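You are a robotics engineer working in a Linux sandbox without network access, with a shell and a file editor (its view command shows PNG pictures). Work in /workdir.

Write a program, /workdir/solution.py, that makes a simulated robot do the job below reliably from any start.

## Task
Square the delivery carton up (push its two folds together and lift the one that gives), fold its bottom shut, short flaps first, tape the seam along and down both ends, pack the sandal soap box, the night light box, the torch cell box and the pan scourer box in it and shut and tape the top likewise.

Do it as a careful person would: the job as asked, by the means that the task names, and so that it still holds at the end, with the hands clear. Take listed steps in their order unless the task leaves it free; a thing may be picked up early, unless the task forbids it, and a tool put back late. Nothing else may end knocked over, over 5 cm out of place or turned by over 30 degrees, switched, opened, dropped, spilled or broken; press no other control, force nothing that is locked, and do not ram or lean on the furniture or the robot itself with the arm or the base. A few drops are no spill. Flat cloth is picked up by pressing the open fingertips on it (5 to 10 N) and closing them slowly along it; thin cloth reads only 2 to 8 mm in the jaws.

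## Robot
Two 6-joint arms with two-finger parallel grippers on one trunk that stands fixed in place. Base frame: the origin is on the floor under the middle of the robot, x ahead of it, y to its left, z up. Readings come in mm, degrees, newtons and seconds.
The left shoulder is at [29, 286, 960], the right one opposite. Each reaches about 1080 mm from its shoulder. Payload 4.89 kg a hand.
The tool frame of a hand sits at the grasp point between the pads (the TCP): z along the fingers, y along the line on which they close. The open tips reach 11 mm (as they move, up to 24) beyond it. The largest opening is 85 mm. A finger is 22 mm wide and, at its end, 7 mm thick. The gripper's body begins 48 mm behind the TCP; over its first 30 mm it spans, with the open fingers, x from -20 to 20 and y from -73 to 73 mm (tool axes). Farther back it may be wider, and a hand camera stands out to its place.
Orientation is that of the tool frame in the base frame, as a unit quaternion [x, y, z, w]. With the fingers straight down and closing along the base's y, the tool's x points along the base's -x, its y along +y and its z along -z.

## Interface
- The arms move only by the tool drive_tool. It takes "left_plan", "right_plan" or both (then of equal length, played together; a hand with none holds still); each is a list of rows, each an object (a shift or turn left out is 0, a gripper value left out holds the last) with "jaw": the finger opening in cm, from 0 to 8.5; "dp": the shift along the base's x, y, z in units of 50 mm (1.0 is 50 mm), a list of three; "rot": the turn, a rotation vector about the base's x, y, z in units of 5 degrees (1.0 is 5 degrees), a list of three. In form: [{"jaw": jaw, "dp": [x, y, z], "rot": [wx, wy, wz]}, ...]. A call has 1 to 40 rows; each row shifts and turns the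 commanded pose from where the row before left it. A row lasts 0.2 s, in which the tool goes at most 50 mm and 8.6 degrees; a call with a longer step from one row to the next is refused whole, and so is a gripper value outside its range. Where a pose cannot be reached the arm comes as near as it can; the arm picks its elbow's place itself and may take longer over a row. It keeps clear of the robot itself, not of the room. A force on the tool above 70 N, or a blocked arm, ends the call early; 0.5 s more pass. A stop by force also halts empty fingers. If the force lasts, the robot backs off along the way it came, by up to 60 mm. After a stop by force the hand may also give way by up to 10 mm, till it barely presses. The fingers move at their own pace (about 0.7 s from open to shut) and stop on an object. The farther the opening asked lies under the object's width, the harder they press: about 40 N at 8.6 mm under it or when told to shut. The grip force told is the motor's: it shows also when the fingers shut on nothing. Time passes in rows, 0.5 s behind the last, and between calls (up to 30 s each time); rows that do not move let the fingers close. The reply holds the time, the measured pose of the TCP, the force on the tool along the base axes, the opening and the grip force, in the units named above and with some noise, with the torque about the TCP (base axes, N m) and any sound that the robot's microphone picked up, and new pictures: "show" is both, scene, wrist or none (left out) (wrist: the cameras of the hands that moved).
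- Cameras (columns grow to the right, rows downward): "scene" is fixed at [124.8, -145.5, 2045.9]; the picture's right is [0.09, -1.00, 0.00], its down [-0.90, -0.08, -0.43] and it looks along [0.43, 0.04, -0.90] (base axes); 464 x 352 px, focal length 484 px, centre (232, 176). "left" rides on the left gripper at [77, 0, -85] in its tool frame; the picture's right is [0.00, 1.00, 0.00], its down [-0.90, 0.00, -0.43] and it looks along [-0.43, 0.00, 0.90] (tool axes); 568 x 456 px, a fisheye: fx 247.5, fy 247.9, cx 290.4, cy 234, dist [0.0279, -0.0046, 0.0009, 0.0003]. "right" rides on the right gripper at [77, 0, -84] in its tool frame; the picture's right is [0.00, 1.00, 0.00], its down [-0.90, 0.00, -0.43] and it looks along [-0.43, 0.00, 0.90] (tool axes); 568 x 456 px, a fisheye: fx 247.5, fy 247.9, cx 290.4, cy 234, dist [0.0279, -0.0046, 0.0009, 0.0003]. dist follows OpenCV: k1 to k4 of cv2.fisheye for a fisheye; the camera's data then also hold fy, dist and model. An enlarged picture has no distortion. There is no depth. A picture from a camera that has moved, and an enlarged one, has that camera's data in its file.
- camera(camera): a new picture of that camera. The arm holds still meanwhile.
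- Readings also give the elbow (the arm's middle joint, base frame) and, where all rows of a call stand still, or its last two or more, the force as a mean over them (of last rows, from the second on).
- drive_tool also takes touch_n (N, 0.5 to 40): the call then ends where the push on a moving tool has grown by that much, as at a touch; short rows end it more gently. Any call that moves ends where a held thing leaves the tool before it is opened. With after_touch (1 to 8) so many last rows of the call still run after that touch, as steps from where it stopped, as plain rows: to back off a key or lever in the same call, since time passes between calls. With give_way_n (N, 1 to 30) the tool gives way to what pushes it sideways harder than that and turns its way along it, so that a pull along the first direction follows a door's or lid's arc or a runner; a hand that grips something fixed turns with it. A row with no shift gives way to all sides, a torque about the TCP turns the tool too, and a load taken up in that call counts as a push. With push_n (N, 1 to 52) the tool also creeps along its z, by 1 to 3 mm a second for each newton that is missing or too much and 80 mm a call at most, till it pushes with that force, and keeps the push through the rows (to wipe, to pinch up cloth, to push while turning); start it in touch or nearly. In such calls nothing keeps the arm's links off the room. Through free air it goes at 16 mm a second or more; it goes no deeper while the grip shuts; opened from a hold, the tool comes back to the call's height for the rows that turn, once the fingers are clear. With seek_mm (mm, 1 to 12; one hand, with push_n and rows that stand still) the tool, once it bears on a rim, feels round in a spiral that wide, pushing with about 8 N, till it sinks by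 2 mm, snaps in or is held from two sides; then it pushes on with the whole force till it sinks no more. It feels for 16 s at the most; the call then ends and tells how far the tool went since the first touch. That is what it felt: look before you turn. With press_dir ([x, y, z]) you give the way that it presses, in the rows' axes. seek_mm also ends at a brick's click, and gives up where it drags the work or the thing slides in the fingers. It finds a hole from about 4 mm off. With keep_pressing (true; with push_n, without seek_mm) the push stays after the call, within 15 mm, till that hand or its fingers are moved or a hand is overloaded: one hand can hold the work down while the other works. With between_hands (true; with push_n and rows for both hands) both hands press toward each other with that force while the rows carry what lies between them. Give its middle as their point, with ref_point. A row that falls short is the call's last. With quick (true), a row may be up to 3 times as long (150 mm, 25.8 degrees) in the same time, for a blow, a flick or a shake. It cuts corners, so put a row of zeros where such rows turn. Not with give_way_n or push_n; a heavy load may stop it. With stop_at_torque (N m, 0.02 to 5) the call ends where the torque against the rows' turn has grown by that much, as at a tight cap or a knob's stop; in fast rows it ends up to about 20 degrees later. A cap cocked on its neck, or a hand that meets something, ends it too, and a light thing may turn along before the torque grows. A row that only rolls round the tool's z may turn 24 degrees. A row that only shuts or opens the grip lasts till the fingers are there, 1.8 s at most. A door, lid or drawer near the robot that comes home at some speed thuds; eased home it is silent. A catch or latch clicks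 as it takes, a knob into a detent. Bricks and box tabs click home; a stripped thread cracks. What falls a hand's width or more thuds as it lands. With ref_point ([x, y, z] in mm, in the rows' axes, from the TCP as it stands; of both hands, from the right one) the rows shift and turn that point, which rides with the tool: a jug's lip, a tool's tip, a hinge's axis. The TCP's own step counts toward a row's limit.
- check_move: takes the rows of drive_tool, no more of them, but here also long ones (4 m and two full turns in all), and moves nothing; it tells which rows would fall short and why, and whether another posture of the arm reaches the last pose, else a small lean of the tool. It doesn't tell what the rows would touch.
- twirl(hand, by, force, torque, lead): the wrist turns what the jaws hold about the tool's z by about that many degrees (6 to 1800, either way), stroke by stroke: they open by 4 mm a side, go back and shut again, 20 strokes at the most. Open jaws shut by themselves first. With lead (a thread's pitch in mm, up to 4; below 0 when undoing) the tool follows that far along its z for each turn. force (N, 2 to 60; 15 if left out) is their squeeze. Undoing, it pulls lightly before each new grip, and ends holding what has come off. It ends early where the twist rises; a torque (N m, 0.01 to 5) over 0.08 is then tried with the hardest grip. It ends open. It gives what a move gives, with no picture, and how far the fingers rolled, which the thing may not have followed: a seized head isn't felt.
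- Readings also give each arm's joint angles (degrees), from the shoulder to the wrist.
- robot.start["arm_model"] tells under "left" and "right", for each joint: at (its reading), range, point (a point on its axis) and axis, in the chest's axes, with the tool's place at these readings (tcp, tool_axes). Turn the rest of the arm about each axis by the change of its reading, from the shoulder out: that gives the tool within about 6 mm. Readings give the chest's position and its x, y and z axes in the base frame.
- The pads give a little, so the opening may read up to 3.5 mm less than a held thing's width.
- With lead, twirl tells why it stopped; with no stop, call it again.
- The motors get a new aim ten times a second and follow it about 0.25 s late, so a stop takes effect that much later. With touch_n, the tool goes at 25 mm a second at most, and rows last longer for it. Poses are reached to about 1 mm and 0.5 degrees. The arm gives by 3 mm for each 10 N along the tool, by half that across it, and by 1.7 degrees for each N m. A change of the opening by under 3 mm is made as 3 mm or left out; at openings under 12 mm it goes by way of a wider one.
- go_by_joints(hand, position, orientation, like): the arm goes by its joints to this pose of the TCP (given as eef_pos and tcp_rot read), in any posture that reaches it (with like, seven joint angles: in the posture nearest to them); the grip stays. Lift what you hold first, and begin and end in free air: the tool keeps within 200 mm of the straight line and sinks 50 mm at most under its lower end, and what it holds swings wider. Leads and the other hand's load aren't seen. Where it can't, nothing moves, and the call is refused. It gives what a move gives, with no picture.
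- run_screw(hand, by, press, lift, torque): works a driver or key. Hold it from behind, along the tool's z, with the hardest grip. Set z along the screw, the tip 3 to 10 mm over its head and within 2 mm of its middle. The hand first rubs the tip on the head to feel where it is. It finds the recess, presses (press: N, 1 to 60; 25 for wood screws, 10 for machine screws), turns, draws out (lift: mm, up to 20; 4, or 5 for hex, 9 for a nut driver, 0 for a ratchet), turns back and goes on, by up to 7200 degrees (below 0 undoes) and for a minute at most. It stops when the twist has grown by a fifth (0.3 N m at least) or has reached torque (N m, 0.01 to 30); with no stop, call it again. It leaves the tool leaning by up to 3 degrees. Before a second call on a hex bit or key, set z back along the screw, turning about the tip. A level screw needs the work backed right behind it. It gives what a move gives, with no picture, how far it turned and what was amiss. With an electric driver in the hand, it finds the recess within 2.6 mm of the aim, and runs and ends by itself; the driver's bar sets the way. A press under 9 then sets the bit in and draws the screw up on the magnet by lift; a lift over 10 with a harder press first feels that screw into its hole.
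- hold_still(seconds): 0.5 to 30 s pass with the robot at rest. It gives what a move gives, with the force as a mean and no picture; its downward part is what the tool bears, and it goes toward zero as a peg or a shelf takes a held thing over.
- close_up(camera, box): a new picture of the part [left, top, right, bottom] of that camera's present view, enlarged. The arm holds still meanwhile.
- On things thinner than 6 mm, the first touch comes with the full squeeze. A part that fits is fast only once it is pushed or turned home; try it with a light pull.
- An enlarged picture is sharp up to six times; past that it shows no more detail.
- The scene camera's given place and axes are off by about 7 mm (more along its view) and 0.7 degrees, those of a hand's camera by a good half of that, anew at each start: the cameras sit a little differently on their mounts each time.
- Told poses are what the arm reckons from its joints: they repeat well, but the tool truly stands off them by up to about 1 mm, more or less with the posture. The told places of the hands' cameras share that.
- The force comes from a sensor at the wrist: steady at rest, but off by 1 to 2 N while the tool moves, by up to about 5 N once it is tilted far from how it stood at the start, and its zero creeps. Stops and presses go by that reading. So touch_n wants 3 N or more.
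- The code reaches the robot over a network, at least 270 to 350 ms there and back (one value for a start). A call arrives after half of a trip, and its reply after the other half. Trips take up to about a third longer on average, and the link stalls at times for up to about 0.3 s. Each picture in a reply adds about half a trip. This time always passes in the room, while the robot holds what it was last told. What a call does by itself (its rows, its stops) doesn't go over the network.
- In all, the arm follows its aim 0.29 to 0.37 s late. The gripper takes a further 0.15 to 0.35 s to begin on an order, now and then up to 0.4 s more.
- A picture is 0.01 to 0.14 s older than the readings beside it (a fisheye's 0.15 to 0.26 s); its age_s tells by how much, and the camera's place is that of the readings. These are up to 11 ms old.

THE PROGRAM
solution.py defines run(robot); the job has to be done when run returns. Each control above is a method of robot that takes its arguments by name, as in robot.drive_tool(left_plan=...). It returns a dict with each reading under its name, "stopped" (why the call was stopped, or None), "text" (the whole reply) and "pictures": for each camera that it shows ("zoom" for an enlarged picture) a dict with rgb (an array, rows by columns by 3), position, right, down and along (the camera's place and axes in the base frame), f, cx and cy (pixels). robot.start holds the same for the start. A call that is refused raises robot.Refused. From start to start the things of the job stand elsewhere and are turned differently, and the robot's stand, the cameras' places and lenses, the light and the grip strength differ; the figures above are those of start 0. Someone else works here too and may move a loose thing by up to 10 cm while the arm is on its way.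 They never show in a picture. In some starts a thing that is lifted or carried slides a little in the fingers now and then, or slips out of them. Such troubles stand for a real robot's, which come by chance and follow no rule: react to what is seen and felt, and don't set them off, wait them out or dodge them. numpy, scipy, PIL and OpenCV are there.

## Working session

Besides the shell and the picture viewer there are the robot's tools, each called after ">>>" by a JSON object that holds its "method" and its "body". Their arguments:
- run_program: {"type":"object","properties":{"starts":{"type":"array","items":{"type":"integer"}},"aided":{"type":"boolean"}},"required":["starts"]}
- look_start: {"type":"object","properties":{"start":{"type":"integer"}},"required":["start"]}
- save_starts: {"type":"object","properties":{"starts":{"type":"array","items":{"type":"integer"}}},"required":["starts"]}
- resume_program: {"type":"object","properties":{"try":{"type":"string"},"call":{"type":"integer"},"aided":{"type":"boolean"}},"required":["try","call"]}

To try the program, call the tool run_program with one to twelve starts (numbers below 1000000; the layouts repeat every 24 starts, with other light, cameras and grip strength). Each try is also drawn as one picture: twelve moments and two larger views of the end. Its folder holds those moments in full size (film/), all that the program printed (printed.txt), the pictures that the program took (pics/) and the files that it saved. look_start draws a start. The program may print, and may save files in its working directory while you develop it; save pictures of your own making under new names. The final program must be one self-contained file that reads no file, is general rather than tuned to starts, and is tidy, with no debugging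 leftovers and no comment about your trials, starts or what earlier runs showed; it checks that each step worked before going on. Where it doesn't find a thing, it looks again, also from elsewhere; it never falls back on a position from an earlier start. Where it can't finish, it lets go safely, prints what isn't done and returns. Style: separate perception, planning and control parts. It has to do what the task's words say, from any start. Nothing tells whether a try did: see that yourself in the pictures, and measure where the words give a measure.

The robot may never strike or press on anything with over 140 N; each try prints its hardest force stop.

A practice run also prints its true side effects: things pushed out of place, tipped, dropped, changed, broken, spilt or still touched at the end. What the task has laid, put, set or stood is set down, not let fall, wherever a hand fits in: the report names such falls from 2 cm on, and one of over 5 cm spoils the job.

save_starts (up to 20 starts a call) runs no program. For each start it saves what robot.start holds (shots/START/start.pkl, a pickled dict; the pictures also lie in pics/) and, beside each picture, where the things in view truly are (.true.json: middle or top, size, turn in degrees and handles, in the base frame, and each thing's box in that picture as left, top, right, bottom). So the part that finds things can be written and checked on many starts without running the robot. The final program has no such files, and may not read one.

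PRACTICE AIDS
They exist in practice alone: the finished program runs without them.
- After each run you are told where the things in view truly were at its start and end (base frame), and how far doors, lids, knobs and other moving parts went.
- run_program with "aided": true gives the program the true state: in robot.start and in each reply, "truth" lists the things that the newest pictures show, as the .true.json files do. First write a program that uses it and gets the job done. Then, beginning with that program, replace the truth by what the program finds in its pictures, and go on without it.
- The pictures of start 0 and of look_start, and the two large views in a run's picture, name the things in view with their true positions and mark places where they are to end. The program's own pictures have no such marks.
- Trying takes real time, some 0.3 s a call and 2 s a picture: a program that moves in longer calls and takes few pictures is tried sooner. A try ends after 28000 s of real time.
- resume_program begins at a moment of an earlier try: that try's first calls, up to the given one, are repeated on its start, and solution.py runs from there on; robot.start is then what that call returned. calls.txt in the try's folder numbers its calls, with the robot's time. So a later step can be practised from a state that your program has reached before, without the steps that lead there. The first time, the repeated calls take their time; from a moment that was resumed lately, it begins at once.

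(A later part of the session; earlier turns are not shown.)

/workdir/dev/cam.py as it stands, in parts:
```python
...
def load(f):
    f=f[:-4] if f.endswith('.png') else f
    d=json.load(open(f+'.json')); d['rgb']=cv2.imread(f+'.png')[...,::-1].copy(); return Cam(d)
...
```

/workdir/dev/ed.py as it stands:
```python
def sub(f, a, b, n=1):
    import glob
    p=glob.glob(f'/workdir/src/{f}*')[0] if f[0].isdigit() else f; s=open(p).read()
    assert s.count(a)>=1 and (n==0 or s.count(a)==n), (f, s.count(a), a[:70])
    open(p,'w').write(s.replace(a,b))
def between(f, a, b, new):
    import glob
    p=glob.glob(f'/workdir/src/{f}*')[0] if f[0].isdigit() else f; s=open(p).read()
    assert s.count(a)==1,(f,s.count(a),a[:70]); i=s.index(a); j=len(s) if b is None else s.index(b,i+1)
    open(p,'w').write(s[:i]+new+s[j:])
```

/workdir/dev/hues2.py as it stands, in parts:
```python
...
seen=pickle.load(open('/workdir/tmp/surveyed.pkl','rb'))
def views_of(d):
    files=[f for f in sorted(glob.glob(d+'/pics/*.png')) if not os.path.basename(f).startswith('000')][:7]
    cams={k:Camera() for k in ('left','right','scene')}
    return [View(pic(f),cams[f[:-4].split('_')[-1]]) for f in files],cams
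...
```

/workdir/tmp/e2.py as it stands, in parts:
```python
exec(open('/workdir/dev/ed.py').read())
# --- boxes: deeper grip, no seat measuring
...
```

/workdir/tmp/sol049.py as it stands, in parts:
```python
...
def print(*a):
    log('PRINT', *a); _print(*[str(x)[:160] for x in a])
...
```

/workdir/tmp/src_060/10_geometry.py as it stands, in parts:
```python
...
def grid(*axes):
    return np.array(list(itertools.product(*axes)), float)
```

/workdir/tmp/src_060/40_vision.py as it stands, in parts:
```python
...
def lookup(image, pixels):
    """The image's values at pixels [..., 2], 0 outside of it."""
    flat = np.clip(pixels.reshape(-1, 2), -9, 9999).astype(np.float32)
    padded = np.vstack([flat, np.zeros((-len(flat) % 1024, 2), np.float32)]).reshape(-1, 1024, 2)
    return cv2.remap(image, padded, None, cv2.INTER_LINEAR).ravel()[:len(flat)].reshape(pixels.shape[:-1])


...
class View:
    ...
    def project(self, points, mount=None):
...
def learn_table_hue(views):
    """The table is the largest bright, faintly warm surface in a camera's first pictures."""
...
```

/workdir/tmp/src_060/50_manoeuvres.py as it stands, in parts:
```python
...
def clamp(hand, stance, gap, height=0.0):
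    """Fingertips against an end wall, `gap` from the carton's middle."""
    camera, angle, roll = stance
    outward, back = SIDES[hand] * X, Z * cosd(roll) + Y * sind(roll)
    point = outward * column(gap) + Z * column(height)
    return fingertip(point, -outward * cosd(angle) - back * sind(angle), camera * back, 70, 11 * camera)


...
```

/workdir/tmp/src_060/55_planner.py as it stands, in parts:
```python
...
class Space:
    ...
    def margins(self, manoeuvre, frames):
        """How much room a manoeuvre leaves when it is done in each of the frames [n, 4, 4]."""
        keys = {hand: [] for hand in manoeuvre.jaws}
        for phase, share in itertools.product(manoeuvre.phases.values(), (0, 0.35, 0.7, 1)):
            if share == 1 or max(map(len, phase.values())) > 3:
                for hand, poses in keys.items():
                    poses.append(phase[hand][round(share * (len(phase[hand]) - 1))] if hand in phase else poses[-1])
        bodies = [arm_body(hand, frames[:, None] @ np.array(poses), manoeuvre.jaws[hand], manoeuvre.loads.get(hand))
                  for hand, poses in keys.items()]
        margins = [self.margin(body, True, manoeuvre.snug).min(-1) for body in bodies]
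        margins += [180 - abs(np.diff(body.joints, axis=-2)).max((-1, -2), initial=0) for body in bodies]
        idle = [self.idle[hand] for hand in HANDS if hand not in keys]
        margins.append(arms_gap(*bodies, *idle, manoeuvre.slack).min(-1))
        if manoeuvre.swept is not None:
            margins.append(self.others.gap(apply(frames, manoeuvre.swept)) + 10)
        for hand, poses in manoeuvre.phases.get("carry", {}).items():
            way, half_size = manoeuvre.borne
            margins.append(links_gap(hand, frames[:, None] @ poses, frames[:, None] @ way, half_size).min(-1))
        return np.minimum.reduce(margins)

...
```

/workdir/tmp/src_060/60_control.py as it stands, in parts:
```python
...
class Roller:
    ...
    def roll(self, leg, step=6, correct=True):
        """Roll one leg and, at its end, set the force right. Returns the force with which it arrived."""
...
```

View /workdir/tmp/m.png

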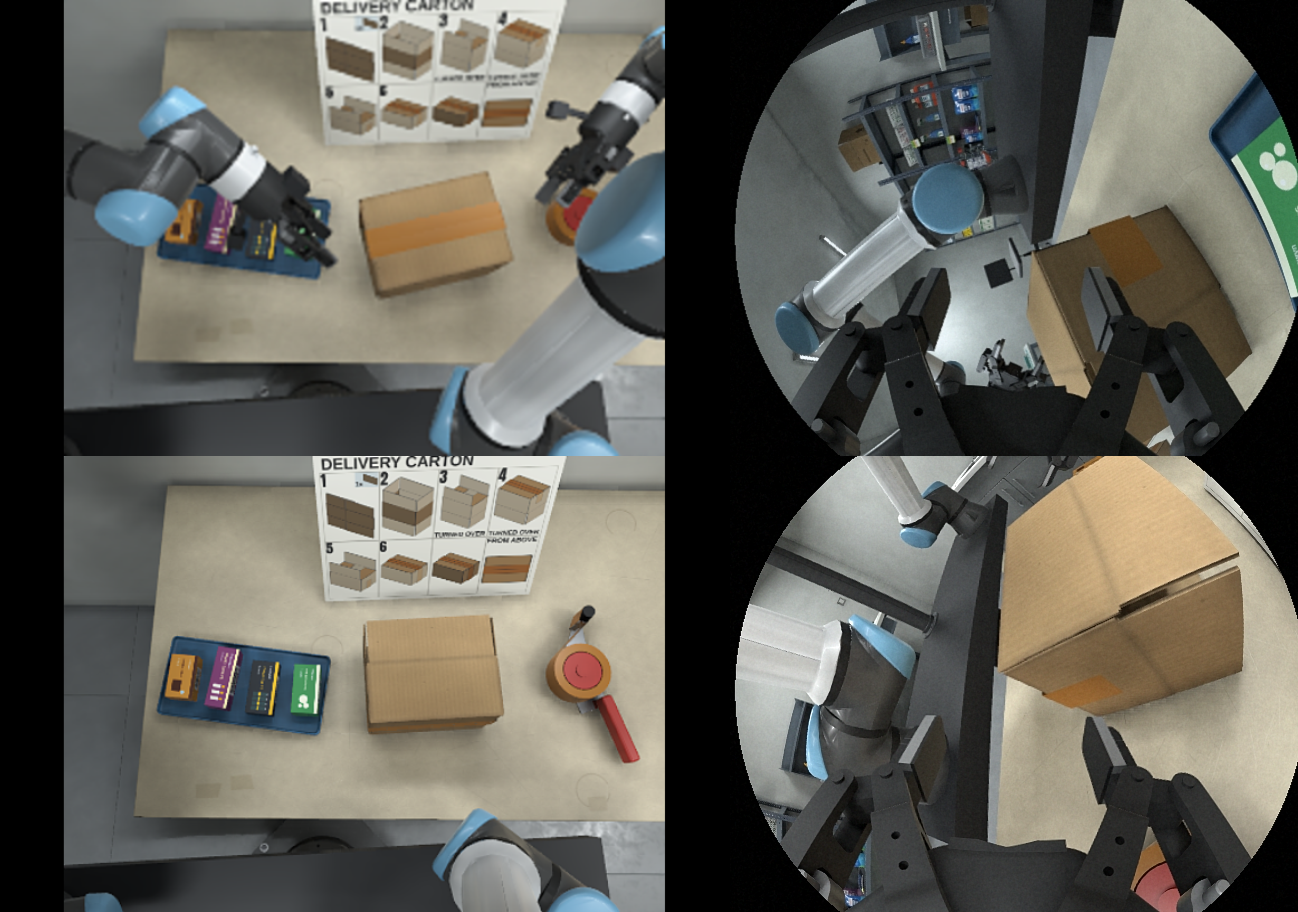

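```bash
cd /workdir && sed -n 1,137p src/50_manoeuvres.py
```

```text
# ======================================================================================
# Planning: the manoeuvres, each in the frame of the thing that it handles
# ======================================================================================
# `phases` maps a name to each hand's poses; the first phase hovers clear of the thing.
# `swept` holds points that the thing passes; `borne` its poses and half its size in the phase "carry".
# `slack` lets the two hands' balls overlap, `snug` those of the fingers and the thing's neighbours.
# `cost` is how much more room than the others' an option must leave to be chosen.
Manoeuvre = namedtuple("Manoeuvre", "phases jaws loads swept borne slack snug cost", defaults=({}, None, None, 0, 0, 0))
ROOT = 50  # things count as reaching on under the table, where what is slid into them cuts deep
SIDES = {"left": -1, "right": 1}  # the end of the carton, along its x, at which each hand works


def fingertip(point, z, x, jaw, edge=0.0):
    """Tool poses that put the fingertips' middle, moved by `edge` along the tool's x, at points."""
    return pose_of(point, x, z).reshape(-1, 4, 4) @ shift([-edge, 0, -tip_length(jaw)])


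def leaning(lean, toward):
    """The tool's z when it points down and, by `lean`, toward a level direction."""
    return toward * sind(lean) - Z * cosd(lean)


def column(values):
    return np.array(values, float).reshape(-1, 1)


def both(make, *args):
    return {hand: make(side, *args) for hand, side in SIDES.items()}


def moved(poses, *shifts):
    """The last of the poses, shifted by each of the vectors."""
    return shift(np.array(shifts, float)) @ poses[-1]


FEELING_SPOTS = np.array([(x, y, 0) for x in (-170, 0, 150, 320) for y in (-185, -80, 0, 80, 185) if abs(x - 75) > 100 or abs(y) > 125])


def feeling_options(spots):
    """A fingertip comes down on the table at one of these spots beside the flat carton."""
    return [Manoeuvre({"hover": {hand: fingertip(spot + 110 * Z, -Z, x, 60)}, "ready": {hand: fingertip(spot + 25 * Z, -Z, x, 60)}},
                      {hand: 60}) for spot in spots for hand, side in SIDES.items() for x in (side * X, -Y)]


def dragging_steps(target):
    """Each hand's options to press on the flat carton and slide it to `target`."""
    middle = shift(FLAT_MIDDLE * X)
    frames = np.array([blend(middle, target @ middle, t) for t in np.linspace(0, 1, 9)])
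    swept = apply(frames, grid(np.linspace(-185, 185, 9), np.linspace(-126, 126, 7), [-ROOT])).reshape(-1, 3)

    def option(hand, y, lean, wrist_side, camera):
        def at(*heights):
            point = SIDES[hand] * 125 * X + y * Y + Z * (column(heights) + 11 * sind(lean))
            return fingertip(point, leaning(lean, -wrist_side), camera * wrist_side, 60)
        phases = {"hover": frames[0] @ at(120), "press": frames[0] @ at(22, 9), "drag": frames @ at(9), "leave": frames[-1] @ at(120)}
        return Manoeuvre({name: {hand: poses} for name, poses in phases.items()}, {hand: 60}, swept=swept)

    return [[option(hand, *stance) for stance in itertools.product((0, -60, 60), (0, 20), (side * X, -Y), (1, -1))]
            for hand, side in SIDES.items()]


def squaring(shove, angle):
    """The left fingers stop one fold; the right ones push the other, lift it and carry it far past upright.

    Only the fingertips' edges touch, at the hinges: pushed on their outer corners, the folds do not give.
    The carton, open by `angle` so far, may be shoved along meanwhile to give the left hand room to lean.
    """
    first = FLAT if angle < STILL_FLAT else min(angle - 0.5, 90)

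    def slide(angles):
        return np.interp(angles, [max(first, 20), max(first + 15, 60)], [0, shove])

    def left(angles):
        angles = column(angles)
        lean = np.interp(angles, [10, 40, 70, 95], [9, 16, 16, 28])
        corner = X * (slide(angles) - 110 - 3.6 * sind(angles)) + Z * (0.3 + 22 * sind(lean))
        return fingertip(corner, leaning(lean, X), -X, 60, -11)

    def right(angles, squeeze):
        angles = column(angles)
        fold = X * (slide(angles) + 110) + 4 * Z + (150 - column(squeeze)) * (X * cosd(angles) + Z * sind(angles))
        return fingertip(fold, leaning(np.clip((angles - 90) / 2, 0, 30), X), X, 60, -11)

    stop, push = left(first), right(first, 0)
    apart, above = (6, 130) if first == FLAT else (20, 200)
    outward = (apart + 2) * (X * cosd(first) + Z * sind(first))
    phases = {"hover": dict(left=moved(stop, [-apart, 0, above]), right=moved(push, [2 * apart, 0, above - push[0, 2, 3] + 20])),
              "ready": dict(left=moved(stop, [-apart, 0, 25], [-apart, 0, 0]), right=moved(push, outward + 25 * Z, outward))}
    if first == FLAT:
        angles = [FLAT, FLAT, 7, 10, 10, 20]
        phases["squeeze"] = dict(left=left(angles), right=right(angles, [0, 4, 5, 8, 19, 10]))
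    else:
        phases["squeeze"] = dict(left=left([first] * 2), right=right([first] * 2, [-8, 6]))
    up, over = np.linspace(max(first, 20), 95, 16), np.linspace(99, 135.5, 10)
    phases["lift"] = dict(left=left(up), right=right(up, np.interp(up, [20, 30, 45, 60, 80, 92], [10, 8, 6, 5, 5, 8.5])))
    phases["let go"] = dict(left=moved(left(95), [-15, 0, 10], [-60, 0, 170]))
    phases["bend"] = dict(right=right(over, np.interp(over, [105, 125, 135], [8.5, 5, 4])))
    phases["leave"] = dict(right=np.vstack([right([128, 120, 112, 104, 95, 85], [3, 2, 1, 1, 1, 0]), moved(right(85, 0), [15, 0, 30], [30, 0, 70])]))
    across = np.linspace(-126, 126, 7)
    flat, leant = grid(np.linspace(-110, 262 + shove / 2, 9), across, [-ROOT]), grid([-1], across, [1])
    swept = np.vstack([flat] + [X * (shove - 114) + leant * [t, 1, t] for t in (20, 50, 80, 108)])
    return Manoeuvre(phases, dict(left=60, right=60), swept=swept, cost=shove / 10)


def squaring_options(angle):
    return [squaring(shove, angle) for shove in (0, 40, 80)]


# The hands clamp the carton by its end walls. A stance is the camera's side (1 is outward),
# the tool's angle to the seam and its roll off the vertical; each hand chooses its own.
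CLAMP_ROLLS = {1: (-45, -20, -65), -1: (45, 70, 25), 0: (0, -25, -50, 25, -38)}  # for so many quarter turns


def stances(turns, leans=((1, 40), (-1, 40), (-1, 58))):
    return [(camera, angle, roll) for camera, angle in leans for roll in CLAMP_ROLLS[turns]]


def clamp(hand, stance, gap, height=0.0):
    """Fingertips against an end wall, `gap` from the carton's middle."""
    camera, angle, roll = stance
    outward, back = SIDES[hand] * X, Z * cosd(roll) + Y * sind(roll)
    point = outward * column(gap) + Z * column(height)
    return fingertip(point, -outward * cosd(angle) - back * sind(angle), camera * back, 70, 11 * camera)


def clamping(hand, stance, height):
    """Phases that close in on a carton whose walls' middle is at `height`, or leave it when played backward."""
    return {"hover": {hand: clamp(hand, stance, 165, height + 110)}, "near": {hand: clamp(hand, stance, [135, 116], height)},
            "squeeze": {hand: clamp(hand, stance, 107.5, height)}}


def landing_steps(height, turns):
    """What a place must leave room for if the carton is to be set down there after so many quarter turns."""
    return [[Manoeuvre(clamping(hand, np.add(stance, [0, 0, 90 * turns]), height), {hand: 70}) for stance in stances(turns)]
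            for hand in HANDS]
```

```bash
cd /workdir && sed -n 184,443p src/50_manoeuvres.py
```

```text
def long_folding_options(rim):
    """Both long flaps are pushed shut at once, so that the carton does not slide."""
    def push(side, flap, angles):
        angles = column(angles)
        radius = np.interp(angles, [0, 60], [58, 52])
        past_middle = np.interp(angles, [55, 85], [10, 0])  # the leaning fingers meet the flap above their tips
        point, normal = on_flap(flap * side * HALF_WIDTH * Y + rim * Z, -flap * side * Y, angles, radius)
        cos, sin = cosd(angles), np.maximum(sind(angles), 0)
        stand_off = CARD / 2 + (7 + 6 * cos) * cos + 11 * sind(28) * sin
        return fingertip(point + stand_off * normal - side * past_middle * X, leaning(28, -side * X), side * X, 0)

    return [Manoeuvre({"hover": both(lambda s: moved(push(s, flap, -35), [45 * s, 0, 100])),
                       "ready": both(lambda s: moved(push(s, flap, -35), [15 * s, 8 * s * flap, 35], [0, 8 * s * flap, 0])),
                       "begin": both(push, flap, np.arange(-35, 36, 5)),
                       "fold": both(push, flap, np.linspace(40, 95, 12)),
                       "leave": both(lambda s: np.vstack([push(s, flap, np.linspace(88, 30, 7)),
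                                                          moved(push(s, flap, 30), [45 * s, 15 * s * flap, 80])]))},
                      dict(left=0, right=0), slack=45) for flap in (1, -1)]


def splaying_options(rim):
    """The long flaps are bent outward from within, to let the packing hand's camera pass."""
    def push(side, flap, angles):
        angles = column(angles)
        point, normal = on_flap(flap * side * HALF_WIDTH * Y + rim * Z, -flap * side * Y, angles, 58)
        stand_off = 9 * cosd(angles) - 5 * sind(angles)
        return fingertip(point - stand_off * normal - 10 * side * X, leaning(28, -side * X), side * X, 0)

    return [Manoeuvre({"hover": both(lambda s: moved(push(s, flap, 0), [45 * s, -15 * s * flap, 95])),
                       "ready": both(lambda s: moved(push(s, flap, 0), [15 * s, -15 * s * flap, 35], [0, -12 * s * flap, 0])),
                       "bend": both(push, flap, np.arange(0, -46, -5)),
                       "leave": both(lambda s: np.vstack([push(s, flap, [-30, -15, 0]), moved(push(s, flap, 0), [45 * s, 0, 95])]))},
                      dict(left=0, right=0), slack=45) for flap in (1, -1)]


# ---- the tape gun ----
START_LEAN, END_LEAN = 4.0, 52.0
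TAIL = 45.0  # how far the tape runs down an end wall: not quite to its middle, where the other seam's tape ends
BLADE_LEAN, CUT_TIPS = 42.0, (0, 4, 8, 12, 16)  # the blade meets the far wall at this lean; the gun is tipped on by these angles
Leg = namedtuple("Leg", "points normals leans forces")


def gun_grip(tilt, along=44):
    """The tool's pose in the gun's frame when it holds the handle, `tilt` off the handle's line."""
    return pose_of([along, 0, GUN_HEIGHT + 3], X * sind(tilt) + Z * cosd(tilt), X * cosd(tilt) - Z * sind(tilt))


TAPING_GRIP = gun_grip(45)
DROOPED_GRIP = shift([2, 0, -3]) @ gun_grip(42.5)  # what the gun's weight makes of it
FETCHING_GRIPS = [gun_grip(tilt, 28) for tilt in (45, 52, 65, 80, 100)]  # clear of the plate, however the gun lies


def load_of(balls, grip):
    """Balls of a thing's frame in the frame of the tool that holds it at `grip`."""
    return np.column_stack([apply(np.linalg.inv(grip), balls[:, :3]), balls[:, 3]])


def gun_handling_options(grips):
    return [Manoeuvre({"hover": dict(right=moved([grip], [-25, 0, 85])), "reach": dict(right=moved([grip], 40 * Z, 0 * Z)),
                       "lift": dict(right=moved([grip], 110 * Z))}, dict(right=50)) for grip in grips]


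def gun_spinning_options(grip, roll, new_grips):
    """In the base frame: the left hand takes the hanging gun by its handle's end, undoes its `roll` and gives it back."""
    end, back = pose_of([-36, 0, GUN_HEIGHT], -Z, X)[None], shift(-75 * Z)
    spun = end @ turn(-roll * Z)
    options = []
    points, spins = grid((420, 540), (0, 130), (1080, 1160)), (-roll, 360 - roll)
    for point, lean, azimuth, spin, new_grip in itertools.product(points, (0, 20), (-120, -150), spins, new_grips):
        frame = pose_of(point, leaning(lean, -Y), heading(azimuth) + Z * sind(lean))
        phases = {"hover": dict(left=end @ back, right=grip[None]), "reach": dict(left=end),
                  "stand back": dict(right=np.array([grip, new_grip]) @ back),
                  "spin": dict(left=end @ np.array([turn(angle * Z) for angle in np.linspace(0, spin, 5)])),
                  "take": dict(right=new_grip[None]), "leave": dict(left=spun @ back)}
        options.append(Manoeuvre({name: {hand: frame @ poses for hand, poses in phase.items()} for name, phase in phases.items()},
                                 dict(left=50, right=50), swept=apply(frame, grid((80, 160, 250), (-90, 0, 90), (-60, 30, 120)))))
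    return options


def keeps_off(gun, poses, balls):
    """Whether balls of the tool's frame keep clear of the gun, as it lies, at all these poses."""
    apart = np.linalg.norm(apply(poses, balls[:, :3])[..., None, :] - gun.balls[:, :3], axis=-1)
    return (apart > balls[:, 3:] + gun.balls[:, 3]).all()


def trail(gun, frames):
    return apply(frames, np.vstack(gun.bulk) * (X + Y) - ROOT * Z).reshape(-1, 3)


def gun_sliding_options(gun, target):
    """The gun is slid over the table to `target`. Where room is short it is taken steeply, from ahead or by its handle's end."""
    frames, options = np.array([blend(np.eye(4), target, t) for t in np.linspace(0, 1, 9)]), []
    for along, tilt, cost in ((28, 45, 0), (28, 80, 0), (28, 105, 18), (-30, 45, 25), (-30, 80, 25), (-35, 28, 28)):
        grip = gun_grip(tilt, along) @ turn(180 * (tilt > 90) * Z)
        taking, = gun_handling_options([grip])
        phases = {"hover": taking.phases["hover"], "reach": taking.phases["reach"], "slide": dict(right=frames @ grip),
                  "leave": dict(right=target @ taking.phases["hover"]["right"])}
        if keeps_off(gun, grip, PALM):
            options.append(taking._replace(phases=phases, swept=trail(gun, frames[2:]), cost=cost))
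    return options


def gun_raking_options(gun, azimuth):
    """Where the handle is out of reach, the fingers go down behind the tape roll and draw it about toward `azimuth`."""
    options, over_hub = [], gun.balls[np.argmax(gun.balls[:, 3]), :3] * [1, 1, 1.25]
    veers, stands = (0, 25, -25, 50, -50), itertools.product((65, 85, 105), (85, 50), (30, 45), (12, -12))
    for veer, (behind, jaw, lean, twist), far in itertools.product(veers, stands, (135, 70)):
        way = heading(azimuth + veer)
        points = over_hub - behind * way + Z * column([90, 45, 0])
        lowering = fingertip(points, leaning(lean, -way), -way, jaw) @ turn(twist * Z)
        drawn = moved(lowering, (behind - 55 + far) * way)
        phases = {"hover": lowering[:1], "lower": lowering, "rake": drawn, "leave": moved(drawn, -30 * way, 100 * Z - 30 * way)}
        if keeps_off(gun, lowering, hand_balls(jaw)):
            options.append(Manoeuvre({name: dict(right=poses) for name, poses in phases.items()}, dict(right=jaw),
                                     swept=trail(gun, shift(way * column(np.linspace(45, far, 3)))), cost=abs(veer) / 10 + 4 * (far < 100)))
    return options


def roller_track(rim):
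    """The roller's way up one end wall, along the seam and down the other, in legs.

    The long flaps end short of the walls, so each edge is a pair of steps. The roller climbs them only
    when it trails, and would lodge between them on its way down if it were pressed on there.
    """
    end, flap_end, top = HALF_LENGTH + CARD / 2, HALF_LENGTH - 5.3, rim + CARD / 2
    stations = {  # x, depth under the top, the normal's angle, the gun's lean and the force
        "press": [(end, TAIL, 0, START_LEAN, 7.5)],
        "up": [(end, 12, 0, 12, 7.5)],
        "onto": [(end, 5, 0, 14, 7.5), (end, 5, 45, 14, 8), (flap_end, 0, 35, 14, 8), (flap_end, 0, 90, 14, 5.5), (90, 0, 90, 14, 9)],
        "near third": [(35, 0, 90, 5, 11)],
        "middle third": [(-35, 0, 90, 25, 11)],
        "far third": [(-90, 0, 90, END_LEAN, 10)],
        "over": [(-flap_end, 0, 90, END_LEAN, 9), (-flap_end, 0, 110, END_LEAN, 6), (-end, 3, 135, END_LEAN, -4),
                 (-end, 7, 180, END_LEAN, -3), (-end, 9, 180, END_LEAN, 8.5), (-end, 14, 180, END_LEAN, 8.5)],
        "half down": [(-end, 30, 180, END_LEAN, 8.5)],
        "down": [(-end, TAIL, 180, END_LEAN, 8.5)]}
    for tip in CUT_TIPS:
        stations["cut", tip] = [(-end - 0.35 * tip, TAIL - 0.2 * tip, 180, BLADE_LEAN - tip, 8.5)]
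    track, last = {}, stations["press"][0]
    for name, goals in stations.items():
        rows = [last]
        for goal in goals:
            rows.append(np.linspace(last, goal, 2 + int(np.max(abs(np.subtract(goal, last)) / [20, 20, 15, 4, 20])))[1:])
            last = goal
        x, depth, angle, lean, force = np.vstack(rows).T[..., None]
        track[name] = Leg(X * x + Z * (top - depth), X * cosd(angle) + Z * sind(angle), lean, force)
    return track


def gun_poses(leg, grip, stand_off=0.0):
    """Tool poses that hold the roller `stand_off` away from a leg of its track."""
    centres = leg.points + leg.normals * (ROLLER_RADIUS + stand_off)
    return pose_of(centres, leaning(leg.leans, X), -Y) @ shift(-GUN_ROLLER) @ grip


def tape_start_options(rim, grip):
    """The left fingers hold both long flaps down ahead of the gun, which tapes up its end wall and a third of the seam."""
    track, options = roller_track(rim), []
    start = gun_poses(track["press"], grip, 30)[:1]
    for ahead, lean, camera in itertools.product((75, 95), (20, 35), (1, -1)):
        def straddle(heights):
            point = -ahead * X + Z * (rim + CARD / 2 + 11 * sind(lean) + column(heights))
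            return fingertip(point, leaning(lean, X), camera * X, 85)
        options.append(Manoeuvre({"hover": dict(left=straddle(110), right=moved(start, [10, 0, 70])),
                                  "hold": dict(left=straddle([45, 0])), "ready": dict(right=start),
                                  "roll": dict(right=np.vstack([gun_poses(track[leg], grip) for leg in ("press", "onto", "near third")])),
                                  "let go": dict(left=moved(straddle(0), [0, 0, 25], [-50, 0, 110]))},
                                 dict(left=85, right=22), dict(right=load_of(GUN_BALLS, grip))))
    return options


def tape_middle_options(rim, grip):
    """The gun runs on alone."""
    middle, far = (dict(right=gun_poses(roller_track(rim)[leg], grip)) for leg in ("middle third", "far third"))
    return [Manoeuvre({"middle third": middle, "far third": far}, dict(right=22), dict(right=load_of(GUN_BALLS, grip)))]


def tape_end_options(rim, grip):
    """The left fingers press on the taped top, behind the gun, while it runs down the far wall and cuts."""
    track, options = roller_track(rim), []
    edge = gun_poses(track["far third"], grip)[-1:]
    cut = gun_poses(track["cut", CUT_TIPS[-1]], grip)
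    for spot, lean, azimuth in itertools.product(((70, 50, 0), (25, 50, 0)), (20, 40), (60, 95, 130, 165)):
        def press(heights):
            point = spot + Z * (rim + CARD / 2 + 11 * sind(lean) + column(heights))
            return fingertip(point, leaning(lean, -heading(azimuth)), heading(azimuth), 20)
        options.append(Manoeuvre({"hover": dict(left=press(70), right=edge), "hold": dict(left=press([15, 0])),
                                  "roll": dict(right=np.vstack([gun_poses(track["down"], grip), cut])),
                                  "away": dict(right=moved(cut, [-30, 0, 5], [-50, 0, 100])),
                                  "let go": dict(left=press([25, 80]))},
                                 dict(left=20, right=22), dict(right=load_of(GUN_BALLS, grip))))
    return options


# ---- the boxes ----
CARTON_FLOOR = 7.2
# Where each box is let go in the carton: along its x, and how high. The short flaps must swing far
# down past them, so the flattest box is pushed on to the end wall and the last one lies on top.
SLOTS = {TORCH_CELLS.name: (39, CARTON_FLOOR), SOAP.name: (-37.5, CARTON_FLOOR), NIGHT_LIGHT.name: (24, CARTON_FLOOR),
         SCOURER.name: (2, CARTON_FLOOR + NIGHT_LIGHT.size[2])}
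PUSHED_TO = 84.0


def box_grip(goods, camera=1):
    """The tool's pose in a box's frame (at its bottom), with the camera toward the end `camera`."""
    return fingertip(Z * max(goods.size[2] - 20, 11), leaning(10, camera * X), camera * X, goods.size[1])[0]


def picking_options(goods, hand):
    """A box at the edge of the arm's reach is taken with the hand canted; it aligns itself in the fingers."""
    top = shift(Z * goods.size[2])

    def at(camera, cant, *heights):
        canted = shift(TRAY_FLOOR * Z) @ top @ turn(cant * X) @ np.linalg.inv(top)
        return {hand: canted @ shift(Z * column(heights)) @ box_grip(goods, camera)}
    return [Manoeuvre({"hover": at(*way, 75), "reach": at(*way, 25, 0), "lift": at(*way, 20, 100)},
                      {hand: goods.size[1] + 18}, snug=15, cost=abs(way[1]) / 2)
            for way in itertools.product((1, -1), (0, 8, -8, 16, -16))]


def placing_options(goods, hands):
    x, floor = SLOTS[goods.name]

    def at(hand, camera, *heights):
        return {hand: shift(x * X + Z * column(heights)) @ turn(90 * camera * Z) @ box_grip(goods)}
    above = RIM_ON_BOTTOM + FLAP + 25
    return [Manoeuvre({"hover": at(*way, above), "enter": at(*way, floor + 50), "lower": at(*way, floor),
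                       "leave": at(*way, floor + 30, above)}, {way[0]: goods.size[1] + 6}, cost=10 * (way[0] == "right"))
            for way in itertools.product(hands, (1, -1))]


def pushing_options(goods):
    """Both fingers, side by side, push a box squarely along the carton's floor to the end wall."""
    start, end = (x - goods.size[1] / 2 - 11 for x in (SLOTS[goods.name][0] - 6, PUSHED_TO))

    def at(hand, lean, xs, heights):
        return {hand: fingertip(X * column(xs) + Z * column(heights), leaning(lean, -X), -X, 40)}
    above, low = RIM_ON_BOTTOM + FLAP + 45, CARTON_FLOOR + 10
    return [Manoeuvre({"hover": at(hand, lean, start, above), "enter": at(hand, lean, start, low), "push": at(hand, 0, end, low),
                       "leave": at(hand, 0, [end - 12, end - 20], [low + 10, above])}, {hand: 40}) for lean in (4, 0) for hand in HANDS]


def folding_steps(rim):
    return [short_folding_options(rim), long_folding_options(rim)]


def taping_steps(rim):
    return [options(rim, DROOPED_GRIP) for options in (tape_middle_options, tape_end_options, tape_start_options)]


def lookout_options(hand, target, distance, azimuths):
    """Poses, in the base frame, from which a hand's camera looks at `target`; the best come first."""
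    options = []
    for azimuth, elevation, roll in itertools.product(azimuths, (55, 68), (0, 90, -90, 180)):
        z = -heading(azimuth) * cosd(elevation) - Z * sind(elevation)
        pose = pose_of(target - distance * z, Z, z) @ turn(roll * Z) @ shift([-77, 0, 85])
        options.append(Manoeuvre({"hover": {hand: pose[None]}}, {hand: 85}))
    return options
```

```bash
cd /workdir && cat > tmp/e.py <<'E'
exec(open('/workdir/dev/ed.py').read())
sub('55','''            if share == 1 or max(map(len, phase.values())) > 3:
''','''            if share == 1 or max(map(len, phase.values())) > (3 if share else 1):
''')
sub('50','''    return {"hover": {hand: clamp(hand, stance, 165, height + 110)}, "near": {hand: clamp(hand, stance, [135, 116], height)},
            "squeeze": {hand: clamp(hand, stance, 107.5, height)}}''','''    return {"hover": {hand: clamp(hand, stance, 165, height + 110)},
            "near": {hand: clamp(hand, stance, [135, 116], [height + 15, height])},
            "squeeze": {hand: clamp(hand, stance, 107.5, height)}}''')
E
python3 tmp/e.py
cat > dev/hues3.py <<'E'
__name__='x'
exec(open('/workdir/dev/hues2.py').read())
C=np.arange(-0.6,1.2,0.01); out=[]
P=grid(np.arange(400,951,6.),np.arange(-600,451,6.),[750.])
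for n,d in sorted(seen.items()):
    V,cams=views_of(d)
    learn_table_hue(V)
    for k,c in cams.items():
        true=0.027 if (n,k)==(84,'right') else c.table_hue.sum()
        H=np.vstack([v.hue[(v.light > 0.6) & ~v.clipped] for v in V if v.camera is c]); w=H.sum(1)
        G=[]
        for v in V:
            if v.camera is c:
                px=v.project(P); ok=lookup(((v.light>0.6)&~v.clipped).astype(np.float32),px)>0.99
                G.append(lookup(v.hue.sum(-1),px)[ok])
        g=np.concatenate(G)
        out.append((n,k,true,np.array([(abs(w-true-x)<0.025).sum() for x in C],float),np.array([(abs(g-true-x)<0.025).sum() for x in C],float)))
pickle.dump((C,out),open('/workdir/tmp/huehist.pkl','wb'))
E
python3 dev/hues3.py; cat > tmp/a.py <<'E'
import pickle,numpy as np
C,out=pickle.load(open('/workdir/tmp/huehist.pkl','rb'))
def up(a,k): return np.roll(a,-k)
rules={
 'old':lambda w,g,c:w*((c>0.055)&(c<0.295)),
 'pic prior.08':lambda w,g,c:w*np.exp(-.5*((c-.17)/.08)**2),
 'plane prior.12':lambda w,g,c:g*np.exp(-.5*((c-.17)/.12)**2),
 'plane prod':lambda w,g,c:g*up(g,30),
 'plane prod prior.2':lambda w,g,c:g*up(g,30)*np.exp(-.5*((c-.17)/.2)**2),
 'plane prod prior.12':lambda w,g,c:g*up(g,30)*np.exp(-.5*((c-.17)/.12)**2),
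 'plane prod2':lambda w,g,c:g*g*up(g,30),
 'plane prod2 win':lambda w,g,c:g*g*up(g,30)*((c>-.05)&(c<.4)),
 'plane prod win':lambda w,g,c:g*up(g,30)*((c>-.05)&(c<.4)),
 'pic prod win':lambda w,g,c:w*up(w,30)*((c>-.01)&(c<.4)),
 'pic prod31 win':lambda w,g,c:w*up(w,31)*((c>-.01)&(c<.4)),
 'pic prod prior.1':lambda w,g,c:w*up(w,30)*np.exp(-.5*((c-.2)/.1)**2),
 'pic prod prior.25':lambda w,g,c:w*up(w,30)*np.exp(-.5*((c-.25)/.12)**2),
 'pic prod exp':lambda w,g,c:w*up(w,30)*np.exp(6*c)*(c<.4),
}
for name,r in rules.items():
    row=[]
    for t in (-0.02,0.02,0.06,0.1,0.17,0.24,0.28,0.32,0.36):
        m=[]
        for n,k,true,w,g in out:
            s=r(w,g,C+t); m.append(s[abs(C)>0.07].max()/max(s[abs(C)<0.03].max(),1e-9))
        row.append('%3d/%5.2f'%(sum(np.array(m)>1),min(max(m),99)))
    print(f'{name:22s}',*row)
E
python3 tmp/a.py
```

```text
old                    183/99.00 183/99.00   0/ 0.05   0/ 0.05   0/ 0.40   3/ 1.54  27/ 3.16 156/ 9.12 183/99.00
pic prior.08           168/ 3.76   0/ 0.72   0/ 0.14   0/ 0.08   0/ 0.18   1/ 1.36  95/ 4.20 179/12.92 183/39.98
plane prior.12          51/ 2.35   1/ 1.11   0/ 0.53   0/ 0.27   0/ 0.69   1/ 1.70   3/ 2.80  23/ 4.62  79/ 7.83
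plane prod               0/ 0.68   0/ 0.68   0/ 0.68   0/ 0.68   0/ 0.68   0/ 0.68   0/ 0.68   0/ 0.68   0/ 0.68
plane prod prior.2       0/ 0.09   0/ 0.11   0/ 0.15   0/ 0.20   0/ 0.31   0/ 0.50   0/ 0.65   0/ 0.84   1/ 1.09
plane prod prior.12      0/ 0.02   0/ 0.01   0/ 0.01   0/ 0.02   0/ 0.08   0/ 0.28   0/ 0.58   1/ 1.19   7/ 2.44
plane prod2              0/ 0.34   0/ 0.34   0/ 0.34   0/ 0.34   0/ 0.34   0/ 0.34   0/ 0.34   0/ 0.34   0/ 0.34
plane prod2 win          0/ 0.00   0/ 0.00   0/ 0.01   0/ 0.02   0/ 0.14   0/ 0.34   0/ 0.34   0/ 0.34   0/ 0.34
plane prod win           0/ 0.01   0/ 0.01   0/ 0.05   0/ 0.05   0/ 0.06   0/ 0.68   0/ 0.68   0/ 0.68   0/ 0.68
pic prod win             0/ 0.01   0/ 0.01   0/ 0.01   0/ 0.07   0/ 0.27   2/ 2.14   8/ 5.54   8/ 5.54   8/ 5.54
pic prod31 win           0/ 0.02   0/ 0.01   0/ 0.01   0/ 0.06   0/ 0.26   0/ 0.97   4/ 2.32   4/ 2.32   4/ 2.32
pic prod prior.1         0/ 0.08   0/ 0.03   0/ 0.01   0/ 0.02   0/ 0.06   0/ 0.45   1/ 1.31   4/ 3.87  23/11.40
pic prod prior.25        0/ 0.13   0/ 0.06   0/ 0.03   0/ 0.02   0/ 0.09   0/ 0.36   0/ 0.79   1/ 1.72   4/ 3.63
pic prod exp             1/ 1.03   1/ 1.03   1/ 1.03   1/ 1.03   1/ 1.03   1/ 1.03   1/ 1.03   1/ 1.03   1/ 1.03
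```

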